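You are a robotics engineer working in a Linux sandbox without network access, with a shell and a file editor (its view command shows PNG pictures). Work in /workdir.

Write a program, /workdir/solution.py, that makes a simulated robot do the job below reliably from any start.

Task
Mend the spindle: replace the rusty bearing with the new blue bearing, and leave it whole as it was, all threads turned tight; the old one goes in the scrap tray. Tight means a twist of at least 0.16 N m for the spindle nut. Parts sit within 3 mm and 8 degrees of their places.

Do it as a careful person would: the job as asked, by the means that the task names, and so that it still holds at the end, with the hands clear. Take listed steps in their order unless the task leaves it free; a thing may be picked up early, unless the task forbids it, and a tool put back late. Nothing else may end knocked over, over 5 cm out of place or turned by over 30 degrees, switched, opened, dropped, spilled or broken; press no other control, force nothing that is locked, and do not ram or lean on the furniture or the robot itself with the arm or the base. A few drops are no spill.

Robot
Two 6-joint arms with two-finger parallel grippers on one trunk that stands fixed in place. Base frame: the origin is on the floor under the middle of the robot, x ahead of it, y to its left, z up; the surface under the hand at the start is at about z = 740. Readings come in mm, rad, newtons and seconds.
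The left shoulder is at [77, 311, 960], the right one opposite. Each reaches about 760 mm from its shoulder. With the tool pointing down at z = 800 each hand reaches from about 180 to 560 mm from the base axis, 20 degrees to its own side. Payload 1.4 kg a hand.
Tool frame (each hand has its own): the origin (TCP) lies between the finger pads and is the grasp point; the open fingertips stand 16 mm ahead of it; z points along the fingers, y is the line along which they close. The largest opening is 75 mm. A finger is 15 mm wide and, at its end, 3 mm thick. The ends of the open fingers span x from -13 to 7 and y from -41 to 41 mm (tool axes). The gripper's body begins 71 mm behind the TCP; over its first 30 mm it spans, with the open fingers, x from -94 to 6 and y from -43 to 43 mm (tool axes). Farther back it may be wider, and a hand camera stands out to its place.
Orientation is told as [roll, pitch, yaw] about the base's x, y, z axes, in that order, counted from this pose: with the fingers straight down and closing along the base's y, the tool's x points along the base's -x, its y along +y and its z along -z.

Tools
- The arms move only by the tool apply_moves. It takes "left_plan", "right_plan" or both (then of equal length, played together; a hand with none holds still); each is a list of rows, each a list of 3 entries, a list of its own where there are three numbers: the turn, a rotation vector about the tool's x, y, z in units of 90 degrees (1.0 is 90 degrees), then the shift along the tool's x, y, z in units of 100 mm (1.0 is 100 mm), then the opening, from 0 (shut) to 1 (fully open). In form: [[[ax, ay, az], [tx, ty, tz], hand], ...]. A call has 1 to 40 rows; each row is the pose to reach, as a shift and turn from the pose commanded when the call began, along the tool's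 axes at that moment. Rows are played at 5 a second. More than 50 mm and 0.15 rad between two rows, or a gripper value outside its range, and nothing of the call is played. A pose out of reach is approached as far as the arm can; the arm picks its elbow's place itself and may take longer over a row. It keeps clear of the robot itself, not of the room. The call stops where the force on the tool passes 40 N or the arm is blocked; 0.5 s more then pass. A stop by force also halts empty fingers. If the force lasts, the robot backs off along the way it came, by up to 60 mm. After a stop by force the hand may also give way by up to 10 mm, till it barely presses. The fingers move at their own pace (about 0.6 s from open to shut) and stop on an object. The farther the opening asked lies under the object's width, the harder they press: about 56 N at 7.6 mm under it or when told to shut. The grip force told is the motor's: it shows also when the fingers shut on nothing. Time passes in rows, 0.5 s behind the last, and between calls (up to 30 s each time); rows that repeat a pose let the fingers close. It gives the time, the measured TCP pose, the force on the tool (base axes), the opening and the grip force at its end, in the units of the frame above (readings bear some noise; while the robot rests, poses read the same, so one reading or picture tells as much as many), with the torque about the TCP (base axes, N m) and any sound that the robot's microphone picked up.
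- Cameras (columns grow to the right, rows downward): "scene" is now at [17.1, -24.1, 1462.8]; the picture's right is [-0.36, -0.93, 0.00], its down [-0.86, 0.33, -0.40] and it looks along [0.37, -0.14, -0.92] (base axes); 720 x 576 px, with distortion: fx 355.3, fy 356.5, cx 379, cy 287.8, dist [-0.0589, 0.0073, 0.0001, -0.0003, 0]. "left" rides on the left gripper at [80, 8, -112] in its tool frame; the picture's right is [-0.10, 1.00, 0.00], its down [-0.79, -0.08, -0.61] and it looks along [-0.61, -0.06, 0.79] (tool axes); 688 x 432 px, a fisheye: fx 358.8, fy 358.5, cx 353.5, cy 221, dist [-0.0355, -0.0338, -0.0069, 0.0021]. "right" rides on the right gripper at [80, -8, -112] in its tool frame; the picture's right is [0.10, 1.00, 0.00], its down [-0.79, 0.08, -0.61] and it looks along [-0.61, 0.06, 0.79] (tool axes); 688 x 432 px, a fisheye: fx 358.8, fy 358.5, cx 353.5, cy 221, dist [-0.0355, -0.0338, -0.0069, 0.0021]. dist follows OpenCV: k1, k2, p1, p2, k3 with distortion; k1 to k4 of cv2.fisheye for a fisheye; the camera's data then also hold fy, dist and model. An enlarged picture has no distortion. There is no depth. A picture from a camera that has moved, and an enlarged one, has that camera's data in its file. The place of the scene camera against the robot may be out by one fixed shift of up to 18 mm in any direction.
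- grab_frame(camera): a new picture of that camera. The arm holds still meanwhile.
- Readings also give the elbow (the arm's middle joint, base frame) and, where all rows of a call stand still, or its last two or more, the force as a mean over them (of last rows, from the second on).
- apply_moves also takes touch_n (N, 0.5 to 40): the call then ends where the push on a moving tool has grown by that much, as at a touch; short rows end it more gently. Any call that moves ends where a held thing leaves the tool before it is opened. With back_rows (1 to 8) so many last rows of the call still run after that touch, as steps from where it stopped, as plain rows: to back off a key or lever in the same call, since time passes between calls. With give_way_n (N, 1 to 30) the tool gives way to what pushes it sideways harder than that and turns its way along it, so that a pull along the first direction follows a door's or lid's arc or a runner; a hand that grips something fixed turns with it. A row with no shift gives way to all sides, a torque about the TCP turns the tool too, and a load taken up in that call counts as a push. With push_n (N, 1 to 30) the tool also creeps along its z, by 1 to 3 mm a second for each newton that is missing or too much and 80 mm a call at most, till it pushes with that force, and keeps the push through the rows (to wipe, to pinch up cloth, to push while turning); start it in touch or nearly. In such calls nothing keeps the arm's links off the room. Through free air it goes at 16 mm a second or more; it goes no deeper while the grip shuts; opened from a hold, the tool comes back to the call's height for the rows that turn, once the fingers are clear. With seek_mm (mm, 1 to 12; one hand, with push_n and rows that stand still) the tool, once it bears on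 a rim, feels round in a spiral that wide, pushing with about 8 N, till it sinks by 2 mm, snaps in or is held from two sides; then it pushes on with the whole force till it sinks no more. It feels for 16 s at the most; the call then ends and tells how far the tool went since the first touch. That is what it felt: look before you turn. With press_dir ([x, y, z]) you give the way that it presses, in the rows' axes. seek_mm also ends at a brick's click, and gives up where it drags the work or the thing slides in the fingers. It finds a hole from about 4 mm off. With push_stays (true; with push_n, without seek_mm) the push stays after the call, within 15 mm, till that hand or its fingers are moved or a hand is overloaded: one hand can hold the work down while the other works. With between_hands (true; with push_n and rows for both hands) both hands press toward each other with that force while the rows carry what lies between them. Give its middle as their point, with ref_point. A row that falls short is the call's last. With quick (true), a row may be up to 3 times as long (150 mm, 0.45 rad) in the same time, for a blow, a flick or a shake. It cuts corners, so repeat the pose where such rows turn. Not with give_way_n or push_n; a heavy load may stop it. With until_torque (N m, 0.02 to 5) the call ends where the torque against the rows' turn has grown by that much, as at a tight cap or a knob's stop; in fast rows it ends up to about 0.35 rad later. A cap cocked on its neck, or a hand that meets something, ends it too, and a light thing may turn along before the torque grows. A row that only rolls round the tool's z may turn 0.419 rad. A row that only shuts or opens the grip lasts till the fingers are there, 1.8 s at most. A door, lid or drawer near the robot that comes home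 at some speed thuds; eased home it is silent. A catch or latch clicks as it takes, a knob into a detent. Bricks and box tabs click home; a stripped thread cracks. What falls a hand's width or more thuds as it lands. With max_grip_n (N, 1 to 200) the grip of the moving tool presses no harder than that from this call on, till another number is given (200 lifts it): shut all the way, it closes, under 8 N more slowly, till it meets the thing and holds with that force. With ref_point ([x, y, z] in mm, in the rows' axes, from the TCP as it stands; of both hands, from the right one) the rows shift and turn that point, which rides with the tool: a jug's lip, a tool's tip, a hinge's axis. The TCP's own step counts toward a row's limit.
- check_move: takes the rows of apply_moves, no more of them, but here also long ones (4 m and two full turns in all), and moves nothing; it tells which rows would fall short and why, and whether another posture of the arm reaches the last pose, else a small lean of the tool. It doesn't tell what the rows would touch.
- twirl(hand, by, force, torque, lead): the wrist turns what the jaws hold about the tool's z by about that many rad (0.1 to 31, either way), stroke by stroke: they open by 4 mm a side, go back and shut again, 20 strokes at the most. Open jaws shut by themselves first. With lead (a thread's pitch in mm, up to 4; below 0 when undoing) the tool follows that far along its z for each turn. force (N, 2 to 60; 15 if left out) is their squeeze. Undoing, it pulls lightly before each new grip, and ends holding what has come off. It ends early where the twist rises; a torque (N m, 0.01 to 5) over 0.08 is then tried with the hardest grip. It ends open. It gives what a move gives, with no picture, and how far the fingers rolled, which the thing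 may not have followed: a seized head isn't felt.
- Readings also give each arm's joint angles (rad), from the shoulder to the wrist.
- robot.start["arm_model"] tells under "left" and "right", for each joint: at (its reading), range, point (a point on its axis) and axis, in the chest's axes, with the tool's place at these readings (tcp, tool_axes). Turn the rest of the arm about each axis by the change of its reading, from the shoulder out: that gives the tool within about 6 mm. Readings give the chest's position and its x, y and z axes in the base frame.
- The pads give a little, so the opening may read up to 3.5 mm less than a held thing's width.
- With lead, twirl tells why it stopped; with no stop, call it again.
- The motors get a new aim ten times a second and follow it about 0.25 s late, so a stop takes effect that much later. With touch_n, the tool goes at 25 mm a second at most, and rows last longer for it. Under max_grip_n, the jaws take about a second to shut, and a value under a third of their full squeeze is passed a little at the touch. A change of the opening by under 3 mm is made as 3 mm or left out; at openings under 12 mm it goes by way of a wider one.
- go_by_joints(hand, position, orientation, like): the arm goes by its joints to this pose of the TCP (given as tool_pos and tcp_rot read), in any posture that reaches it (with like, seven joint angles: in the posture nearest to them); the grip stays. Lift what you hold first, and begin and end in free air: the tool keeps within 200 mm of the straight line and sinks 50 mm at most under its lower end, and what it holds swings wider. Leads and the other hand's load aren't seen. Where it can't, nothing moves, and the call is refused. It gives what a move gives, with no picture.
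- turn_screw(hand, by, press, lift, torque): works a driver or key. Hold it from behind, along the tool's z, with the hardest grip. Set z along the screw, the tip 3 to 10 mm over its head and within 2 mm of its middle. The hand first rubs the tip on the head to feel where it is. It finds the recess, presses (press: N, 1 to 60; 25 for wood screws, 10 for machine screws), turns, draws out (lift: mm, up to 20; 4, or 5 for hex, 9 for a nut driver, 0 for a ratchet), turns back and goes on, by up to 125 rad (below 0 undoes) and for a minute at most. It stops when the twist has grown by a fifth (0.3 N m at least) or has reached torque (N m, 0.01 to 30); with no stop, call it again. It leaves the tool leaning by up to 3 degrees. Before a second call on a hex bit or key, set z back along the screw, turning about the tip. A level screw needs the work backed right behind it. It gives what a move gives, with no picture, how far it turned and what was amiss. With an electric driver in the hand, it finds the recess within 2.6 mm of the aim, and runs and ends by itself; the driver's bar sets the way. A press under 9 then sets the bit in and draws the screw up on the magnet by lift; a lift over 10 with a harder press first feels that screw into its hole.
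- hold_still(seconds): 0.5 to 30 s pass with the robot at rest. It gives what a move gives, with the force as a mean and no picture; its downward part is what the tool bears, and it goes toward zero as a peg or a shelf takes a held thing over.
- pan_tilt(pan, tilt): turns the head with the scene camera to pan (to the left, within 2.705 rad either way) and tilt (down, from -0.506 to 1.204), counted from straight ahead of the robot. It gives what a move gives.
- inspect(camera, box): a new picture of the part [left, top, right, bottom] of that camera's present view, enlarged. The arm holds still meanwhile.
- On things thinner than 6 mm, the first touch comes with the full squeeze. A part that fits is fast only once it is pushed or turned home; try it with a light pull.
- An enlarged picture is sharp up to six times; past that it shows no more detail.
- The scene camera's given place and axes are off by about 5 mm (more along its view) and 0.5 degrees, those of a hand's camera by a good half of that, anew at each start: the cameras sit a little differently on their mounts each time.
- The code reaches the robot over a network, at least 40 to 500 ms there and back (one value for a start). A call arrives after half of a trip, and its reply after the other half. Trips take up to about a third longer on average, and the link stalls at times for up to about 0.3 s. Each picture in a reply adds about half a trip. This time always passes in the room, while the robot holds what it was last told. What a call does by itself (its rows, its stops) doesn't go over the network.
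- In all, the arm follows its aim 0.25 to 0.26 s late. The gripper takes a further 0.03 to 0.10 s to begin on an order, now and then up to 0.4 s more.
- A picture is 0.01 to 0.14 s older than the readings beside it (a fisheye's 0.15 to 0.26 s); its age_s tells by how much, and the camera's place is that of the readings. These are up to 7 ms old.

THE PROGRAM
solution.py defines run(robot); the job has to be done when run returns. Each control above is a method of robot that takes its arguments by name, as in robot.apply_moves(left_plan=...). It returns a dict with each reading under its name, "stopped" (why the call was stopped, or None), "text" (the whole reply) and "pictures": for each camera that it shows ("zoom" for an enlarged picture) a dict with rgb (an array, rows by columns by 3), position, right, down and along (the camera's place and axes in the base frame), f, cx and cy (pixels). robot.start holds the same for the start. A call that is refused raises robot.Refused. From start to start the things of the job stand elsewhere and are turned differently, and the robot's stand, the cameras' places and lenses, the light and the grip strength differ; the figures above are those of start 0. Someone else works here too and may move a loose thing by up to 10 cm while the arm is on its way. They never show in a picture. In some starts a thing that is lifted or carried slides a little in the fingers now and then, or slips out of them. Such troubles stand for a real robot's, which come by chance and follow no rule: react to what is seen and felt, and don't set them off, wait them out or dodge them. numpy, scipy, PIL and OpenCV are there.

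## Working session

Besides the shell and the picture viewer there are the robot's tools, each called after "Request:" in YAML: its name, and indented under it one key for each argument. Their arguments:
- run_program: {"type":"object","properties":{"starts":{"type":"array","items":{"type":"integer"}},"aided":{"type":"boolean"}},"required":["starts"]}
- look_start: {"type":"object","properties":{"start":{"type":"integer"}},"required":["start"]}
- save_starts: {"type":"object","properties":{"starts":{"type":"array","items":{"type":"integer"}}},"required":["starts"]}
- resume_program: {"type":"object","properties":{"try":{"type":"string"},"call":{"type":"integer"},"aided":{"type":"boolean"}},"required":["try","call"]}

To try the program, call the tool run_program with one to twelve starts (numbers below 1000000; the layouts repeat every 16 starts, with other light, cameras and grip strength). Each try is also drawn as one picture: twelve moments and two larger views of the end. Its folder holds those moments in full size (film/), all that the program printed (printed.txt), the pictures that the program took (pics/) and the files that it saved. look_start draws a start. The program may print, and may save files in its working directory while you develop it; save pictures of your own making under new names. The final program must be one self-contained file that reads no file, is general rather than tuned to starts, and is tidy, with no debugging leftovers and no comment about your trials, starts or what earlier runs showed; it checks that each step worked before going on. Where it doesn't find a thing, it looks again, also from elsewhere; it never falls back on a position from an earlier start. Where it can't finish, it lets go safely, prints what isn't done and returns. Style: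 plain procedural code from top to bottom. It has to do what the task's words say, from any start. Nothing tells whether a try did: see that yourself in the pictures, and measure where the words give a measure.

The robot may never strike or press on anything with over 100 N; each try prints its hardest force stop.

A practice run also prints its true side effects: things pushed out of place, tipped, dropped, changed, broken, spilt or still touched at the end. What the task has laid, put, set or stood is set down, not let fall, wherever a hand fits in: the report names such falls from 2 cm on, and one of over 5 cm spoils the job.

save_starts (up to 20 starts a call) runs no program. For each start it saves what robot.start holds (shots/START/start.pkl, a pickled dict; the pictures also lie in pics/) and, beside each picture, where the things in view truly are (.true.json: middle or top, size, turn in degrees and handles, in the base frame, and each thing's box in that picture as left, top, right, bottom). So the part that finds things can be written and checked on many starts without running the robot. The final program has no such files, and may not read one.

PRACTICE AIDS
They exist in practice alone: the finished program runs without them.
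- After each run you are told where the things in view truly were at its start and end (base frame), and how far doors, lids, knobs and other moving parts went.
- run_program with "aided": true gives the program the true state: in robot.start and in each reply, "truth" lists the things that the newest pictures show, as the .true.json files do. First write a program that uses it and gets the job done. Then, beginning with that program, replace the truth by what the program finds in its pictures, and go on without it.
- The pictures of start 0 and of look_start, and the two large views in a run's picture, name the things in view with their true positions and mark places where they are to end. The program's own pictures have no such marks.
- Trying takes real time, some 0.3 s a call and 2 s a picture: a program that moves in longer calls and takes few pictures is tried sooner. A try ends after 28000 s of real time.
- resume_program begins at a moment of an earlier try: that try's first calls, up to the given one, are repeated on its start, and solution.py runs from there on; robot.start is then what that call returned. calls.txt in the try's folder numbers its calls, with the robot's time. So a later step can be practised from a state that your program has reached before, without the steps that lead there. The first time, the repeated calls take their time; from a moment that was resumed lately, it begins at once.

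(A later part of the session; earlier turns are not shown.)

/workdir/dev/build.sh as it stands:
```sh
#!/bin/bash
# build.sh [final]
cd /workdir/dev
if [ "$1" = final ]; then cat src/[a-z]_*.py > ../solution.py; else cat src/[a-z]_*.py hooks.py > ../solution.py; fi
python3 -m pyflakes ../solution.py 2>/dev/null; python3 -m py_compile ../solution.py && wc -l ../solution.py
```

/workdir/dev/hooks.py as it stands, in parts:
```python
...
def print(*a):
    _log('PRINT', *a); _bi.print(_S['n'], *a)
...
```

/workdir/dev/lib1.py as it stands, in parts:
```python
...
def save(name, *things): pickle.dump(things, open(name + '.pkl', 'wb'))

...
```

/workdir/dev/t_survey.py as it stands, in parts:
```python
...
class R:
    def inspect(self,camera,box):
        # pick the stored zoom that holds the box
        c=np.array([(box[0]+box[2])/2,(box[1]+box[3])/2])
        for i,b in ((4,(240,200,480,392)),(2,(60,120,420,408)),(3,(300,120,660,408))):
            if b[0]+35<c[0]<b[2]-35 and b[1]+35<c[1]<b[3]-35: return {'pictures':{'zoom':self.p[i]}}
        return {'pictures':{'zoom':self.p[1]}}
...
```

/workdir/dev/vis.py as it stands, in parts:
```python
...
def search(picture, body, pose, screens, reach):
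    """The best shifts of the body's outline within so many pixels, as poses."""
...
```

Request:
run_program:
  starts: [132,123,91,139,137,142,146,148,153,155,131,136]
  aided: true

```text
start 132: the program ran to its end; ended at 1822 s after 594 calls; force stops 0; side effects: none; picture: runs/040_start132/film.png
truly, at the start (base frame, mm): blue bearing middle [556.0, -224.0, 746.0], turned 163.0 degrees; spindle housing middle [530.0, 100.0, 807.0], turned -90.0 degrees; belt pulley middle [530.0, 100.0, 841.0], turned -90.0 degrees; spindle nut middle [530.0, 100.0, 861.0], turned -90.0 degrees; scrap tray top [385.0, -54.0, 744.0], turned -86.0 degrees; scrap tray middle [385.0, -54.0, 753.0], turned -86.0 degrees
truly, at the end (base frame, mm): blue bearing middle [530.0, 100.0, 788.0], turned -162.0 degrees; spindle housing middle [531.0, 101.0, 807.0], turned -89.0 degrees; belt pulley middle [530.0, 100.0, 841.0], turned -91.0 degrees; spindle nut middle [530.0, 100.0, 861.0], turned -17.0 degrees; rusty bearing middle [390.0, -60.0, 750.0], turned -114.0 degrees; scrap tray top [385.0, -54.0, 744.0], turned -86.0 degrees
275 Trying again: the new bearing slipped out of the fingers
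594 The spindle is mended.
calls 594 clock 1821.7 real 1484 cpu 86

start 123: the program ran to its end; ended at 6041 s after 1920 calls; force stops 0; side effects: none; picture: runs/040_start123/film.png
truly, at the start (base frame, mm): blue bearing middle [429.0, -46.0, 746.0], turned 80.0 degrees; spindle housing middle [530.0, 250.0, 807.0], turned -90.0 degrees; belt pulley middle [530.0, 250.0, 841.0], turned -90.0 degrees; spindle nut middle [530.0, 250.0, 861.0], turned -90.0 degrees; scrap tray top [449.0, 113.0, 744.0], turned -169.0 degrees; scrap tray middle [449.0, 113.0, 753.0], turned -169.0 degrees
truly, at the end (base frame, mm): blue bearing middle [530.0, 250.0, 788.0], turned 119.0 degrees; blue bearing middle [530.0, 250.0, 824.0], turned -91.0 degrees; spindle housing middle [530.0, 250.0, 807.0], turned -93.0 degrees; belt pulley middle [530.0, 250.0, 846.0], turned 86.0 degrees; spindle nut middle [430.0, 324.0, 747.0], turned 37.0 degrees; rusty bearing middle [450.0, 111.0, 750.0], turned -109.0 degrees; scrap tray top [449.0, 113.0, 744.0], turned -169.0 degrees
348 Trying again: the pulley slipped out of the fingers
493 The nut jammed above its seat.
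644 The nut jammed above its seat.
794 The nut jammed above its seat.
945 The nut jammed above its seat.
1091 The nut jammed above its seat.
1243 The nut jammed above its seat.
1385 The nut jammed above its seat.
1540 The nut jammed above its seat.
1697 The nut jammed above its seat.
1854 The nut jammed above its seat.
1919 Giving up: the nut gave trouble again and again
1920 Not done: tighten the nut
calls 1920 clock 6041.4 real 4381 cpu 176

start 91: the program ran to its end; ended at 1530 s after 500 calls; force stops 0; side effects: none; picture: runs/040_start91/film.png
truly, at the start (base frame, mm): blue bearing middle [429.0, -46.0, 746.0], turned 80.0 degrees; spindle housing middle [530.0, 250.0, 807.0], turned -90.0 degrees; belt pulley middle [530.0, 250.0, 841.0], turned -90.0 degrees; spindle nut middle [530.0, 250.0, 861.0], turned -90.0 degrees; scrap tray top [449.0, 113.0, 744.0], turned -169.0 degrees; scrap tray middle [449.0, 113.0, 753.0], turned -169.0 degrees
truly, at the end (base frame, mm): blue bearing middle [530.0, 250.0, 788.0], turned 117.0 degrees; blue bearing middle [530.0, 250.0, 824.0], turned -89.0 degrees; spindle housing middle [530.0, 250.0, 807.0], turned -89.0 degrees; belt pulley middle [530.0, 250.0, 841.0], turned -90.0 degrees; spindle nut middle [530.0, 250.0, 861.0], turned 1.0 degrees; rusty bearing middle [453.0, 110.0, 750.0], turned -109.0 degrees; scrap tray top [449.0, 113.0, 744.0], turned -169.0 degrees
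363 Trying again: the nut isn't where it was
500 The spindle is mended.
calls 500 clock 1529.6 real 1251 cpu 68

start 139: the program ran to its end; ended at 1395 s after 458 calls; force stops 0; side effects: none; picture: runs/040_start139/film.png
truly, at the start (base frame, mm): blue bearing middle [429.0, -46.0, 746.0], turned 80.0 degrees; spindle housing middle [530.0, 250.0, 807.0], turned -90.0 degrees; belt pulley middle [530.0, 250.0, 841.0], turned -90.0 degrees; spindle nut middle [530.0, 250.0, 861.0], turned -90.0 degrees; scrap tray top [449.0, 113.0, 744.0], turned -169.0 degrees; scrap tray middle [449.0, 113.0, 753.0], turned -169.0 degrees
truly, at the end (base frame, mm): blue bearing middle [530.0, 250.0, 788.0], turned 114.0 degrees; blue bearing middle [530.0, 250.0, 824.0], turned -90.0 degrees; spindle housing middle [531.0, 250.0, 807.0], turned -89.0 degrees; belt pulley middle [530.0, 250.0, 841.0], turned -90.0 degrees; spindle nut middle [530.0, 250.0, 861.0], turned 4.0 degrees; rusty bearing middle [451.0, 110.0, 750.0], turned -109.0 degrees; scrap tray top [449.0, 113.0, 744.0], turned -169.0 degrees
458 The spindle is mended.
calls 458 clock 1394.9 real 1200 cpu 63

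start 137: the program ran to its end; ended at 1687 s after 574 calls; force stops 0; side effects: none; picture: runs/040_start137/film.png
truly, at the start (base frame, mm): blue bearing middle [604.0, -10.0, 746.0], turned 144.0 degrees; spindle housing middle [530.0, 150.0, 807.0], turned -90.0 degrees; belt pulley middle [530.0, 150.0, 841.0], turned -90.0 degrees; spindle nut middle [530.0, 150.0, 861.0], turned -90.0 degrees; scrap tray top [452.0, -153.0, 744.0], turned 62.0 degrees; scrap tray middle [452.0, -153.0, 753.0], turned 62.0 degrees
truly, at the end (base frame, mm): blue bearing middle [530.0, 150.0, 788.0], turned 156.0 degrees; spindle housing middle [530.0, 150.0, 807.0], turned -90.0 degrees; belt pulley middle [530.0, 150.0, 841.0], turned -90.0 degrees; spindle nut middle [530.0, 150.0, 861.0], turned -14.0 degrees; rusty bearing middle [455.0, -156.0, 750.0], turned -122.0 degrees; scrap tray top [452.0, -153.0, 744.0], turned 62.0 degrees
574 The spindle is mended.
calls 574 clock 1687.0 real 1400 cpu 66

start 142: the program ran to its end; ended at 1570 s after 503 calls; force stops 0; side effects: none; picture: runs/040_start142/film.png
truly, at the start (base frame, mm): blue bearing middle [417.0, 10.0, 746.0], turned 9.0 degrees; spindle housing middle [480.0, 200.0, 807.0], turned -90.0 degrees; belt pulley middle [480.0, 200.0, 841.0], turned -90.0 degrees; spindle nut middle [480.0, 200.0, 861.0], turned -90.0 degrees; scrap tray top [560.0, -100.0, 744.0], turned -90.0 degrees; scrap tray middle [560.0, -100.0, 753.0], turned -90.0 degrees
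truly, at the end (base frame, mm): blue bearing middle [480.0, 200.0, 788.0], turned 35.0 degrees; spindle housing middle [481.0, 199.0, 807.0], turned -90.0 degrees; belt pulley middle [480.0, 200.0, 841.0], turned -90.0 degrees; spindle nut middle [480.0, 200.0, 861.0], turned 15.0 degrees; rusty bearing middle [563.0, -101.0, 750.0], turned -136.0 degrees; scrap tray top [560.0, -100.0, 744.0], turned -90.0 degrees
94 Trying again: the nut slipped out of the fingers
503 The spindle is mended.
calls 503 clock 1569.8 real 1365 cpu 79

start 146: the program ran to its end; ended at 1488 s after 486 calls; force stops 0; side effects: none; picture: runs/040_start146/film.png
truly, at the start (base frame, mm): blue bearing middle [427.0, 198.0, 746.0], turned 139.0 degrees; spindle housing middle [530.0, 200.0, 807.0], turned -90.0 degrees; belt pulley middle [530.0, 200.0, 841.0], turned -90.0 degrees; spindle nut middle [530.0, 200.0, 861.0], turned -90.0 degrees; scrap tray top [514.0, 55.0, 744.0], turned 179.0 degrees; scrap tray middle [514.0, 55.0, 753.0], turned 179.0 degrees
truly, at the end (base frame, mm): blue bearing middle [530.0, 200.0, 788.0], turned 144.0 degrees; blue bearing middle [530.0, 200.0, 824.0], turned -90.0 degrees; spindle housing middle [531.0, 200.0, 807.0], turned -90.0 degrees; belt pulley middle [530.0, 200.0, 841.0], turned -90.0 degrees; spindle nut middle [530.0, 200.0, 861.0], turned 3.0 degrees; rusty bearing middle [520.0, 51.0, 750.0], turned -106.0 degrees; scrap tray top [514.0, 55.0, 744.0], turned 179.0 degrees
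486 The spindle is mended.
calls 486 clock 1488.4 real 1275 cpu 63

start 148: the program ran to its end; ended at 1750 s after 596 calls; force stops 0; side effects: none; picture: runs/040_start148/film.png
truly, at the start (base frame, mm): blue bearing middle [556.0, -224.0, 746.0], turned 163.0 degrees; spindle housing middle [530.0, 100.0, 807.0], turned -90.0 degrees; belt pulley middle [530.0, 100.0, 841.0], turned -90.0 degrees; spindle nut middle [530.0, 100.0, 861.0], turned -90.0 degrees; scrap tray top [385.0, -54.0, 744.0], turned -86.0 degrees; scrap tray middle [385.0, -54.0, 753.0], turned -86.0 degrees
truly, at the end (base frame, mm): blue bearing middle [530.0, 100.0, 788.0], turned -161.0 degrees; spindle housing middle [530.0, 100.0, 807.0], turned -90.0 degrees; belt pulley middle [530.0, 100.0, 841.0], turned -91.0 degrees; spindle nut middle [530.0, 100.0, 861.0], turned -13.0 degrees; rusty bearing middle [386.0, -55.0, 750.0], turned -115.0 degrees; scrap tray top [385.0, -54.0, 744.0], turned -86.0 degrees
224 Trying again: the spacer slipped out of the fingers
596 The spindle is mended.
calls 596 clock 1749.6 real 1428 cpu 87

start 153: the program ran to its end; ended at 1744 s after 586 calls; force stops 0; side effects: none; picture: runs/040_start153/film.png
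truly, at the start (base frame, mm): blue bearing middle [604.0, -10.0, 746.0], turned 144.0 degrees; spindle housing middle [530.0, 150.0, 807.0], turned -90.0 degrees; belt pulley middle [530.0, 150.0, 841.0], turned -90.0 degrees; spindle nut middle [530.0, 150.0, 861.0], turned -90.0 degrees; scrap tray top [452.0, -153.0, 744.0], turned 62.0 degrees; scrap tray middle [452.0, -153.0, 753.0], turned 62.0 degrees
truly, at the end (base frame, mm): 
383 Trying again: the pulley isn't where it was
421 Trying again: the nut slipped out of the fingers
586 The spindle is mended.
calls 586 clock 1744.1 real 1467 cpu 85

start 155: the program ran to its end; ended at 1561 s after 469 calls; force stops 0; side effects: none; picture: runs/040_start155/film.png
truly, at the start (base frame, mm): blue bearing middle [429.0, -46.0, 746.0], turned 80.0 degrees; spindle housing middle [530.0, 250.0, 807.0], turned -90.0 degrees; belt pulley middle [530.0, 250.0, 841.0], turned -90.0 degrees; spindle nut middle [530.0, 250.0, 861.0], turned -90.0 degrees; scrap tray top [449.0, 113.0, 744.0], turned -169.0 degrees; scrap tray middle [449.0, 113.0, 753.0], turned -169.0 degrees
truly, at the end (base frame, mm): blue bearing middle [530.0, 250.0, 788.0], turned 116.0 degrees; blue bearing middle [530.0, 250.0, 824.0], turned -89.0 degrees; spindle housing middle [531.0, 250.0, 807.0], turned -90.0 degrees; belt pulley middle [530.0, 250.0, 841.0], turned -91.0 degrees; spindle nut middle [530.0, 250.0, 861.0], turned 0.0 degrees; rusty bearing middle [453.0, 109.0, 750.0], turned -109.0 degrees; scrap tray top [449.0, 113.0, 744.0], turned -169.0 degrees
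469 The spindle is mended.
calls 469 clock 1560.4 real 1305 cpu 65

start 131: the program ran to its end; ended at 1526 s after 472 calls; force stops 0; side effects: none; picture: runs/040_start131/film.png
truly, at the start (base frame, mm): blue bearing middle [386.0, 203.0, 746.0], turned 63.0 degrees; spindle housing middle [480.0, 250.0, 807.0], turned -90.0 degrees; belt pulley middle [480.0, 250.0, 841.0], turned -90.0 degrees; spindle nut middle [480.0, 250.0, 861.0], turned -90.0 degrees; scrap tray top [516.0, 45.0, 744.0], turned -175.0 degrees; scrap tray middle [516.0, 45.0, 753.0], turned -175.0 degrees
truly, at the end (base frame, mm): blue bearing middle [480.0, 250.0, 824.0], turned -90.0 degrees; spindle housing middle [481.0, 250.0, 807.0], turned -90.0 degrees; belt pulley middle [480.0, 250.0, 841.0], turned -90.0 degrees; spindle nut middle [480.0, 250.0, 861.0], turned 9.0 degrees; rusty bearing middle [515.0, 43.0, 750.0], turned -112.0 degrees; scrap tray top [516.0, 45.0, 744.0], turned -175.0 degrees
472 The spindle is mended.
calls 472 clock 1525.9 real 1307 cpu 64

start 136: the program ran to its end; ended at 1548 s after 456 calls; force stops 0; side effects: none; picture: runs/040_start136/film.png
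truly, at the start (base frame, mm): blue bearing middle [319.0, 76.0, 746.0], turned 3.0 degrees; spindle housing middle [430.0, 150.0, 807.0], turned -90.0 degrees; belt pulley middle [430.0, 150.0, 841.0], turned -90.0 degrees; spindle nut middle [430.0, 150.0, 861.0], turned -90.0 degrees; scrap tray top [477.0, -2.0, 744.0], turned 113.0 degrees; scrap tray middle [477.0, -2.0, 753.0], turned 113.0 degrees
truly, at the end (base frame, mm): blue bearing middle [430.0, 150.0, 788.0], turned 22.0 degrees; bearing spacer middle [430.0, 150.0, 806.0], turned 179.0 degrees; blue bearing middle [430.0, 150.0, 824.0], turned -91.0 degrees; spindle housing middle [431.0, 150.0, 807.0], turned -83.0 degrees; belt pulley middle [430.0, 150.0, 841.0], turned -90.0 degrees; spindle nut middle [430.0, 150.0, 861.0], turned -14.0 degrees; rusty bearing middle [476.0, -1.0, 750.0], turned -104.0 degrees; scrap tray top [477.0, -2.0, 744.0], turned 113.0 degrees
289 Trying again: the housing isn't where it was
456 The spindle is mended.
calls 456 clock 1548.2 real 1359 cpu 73
```

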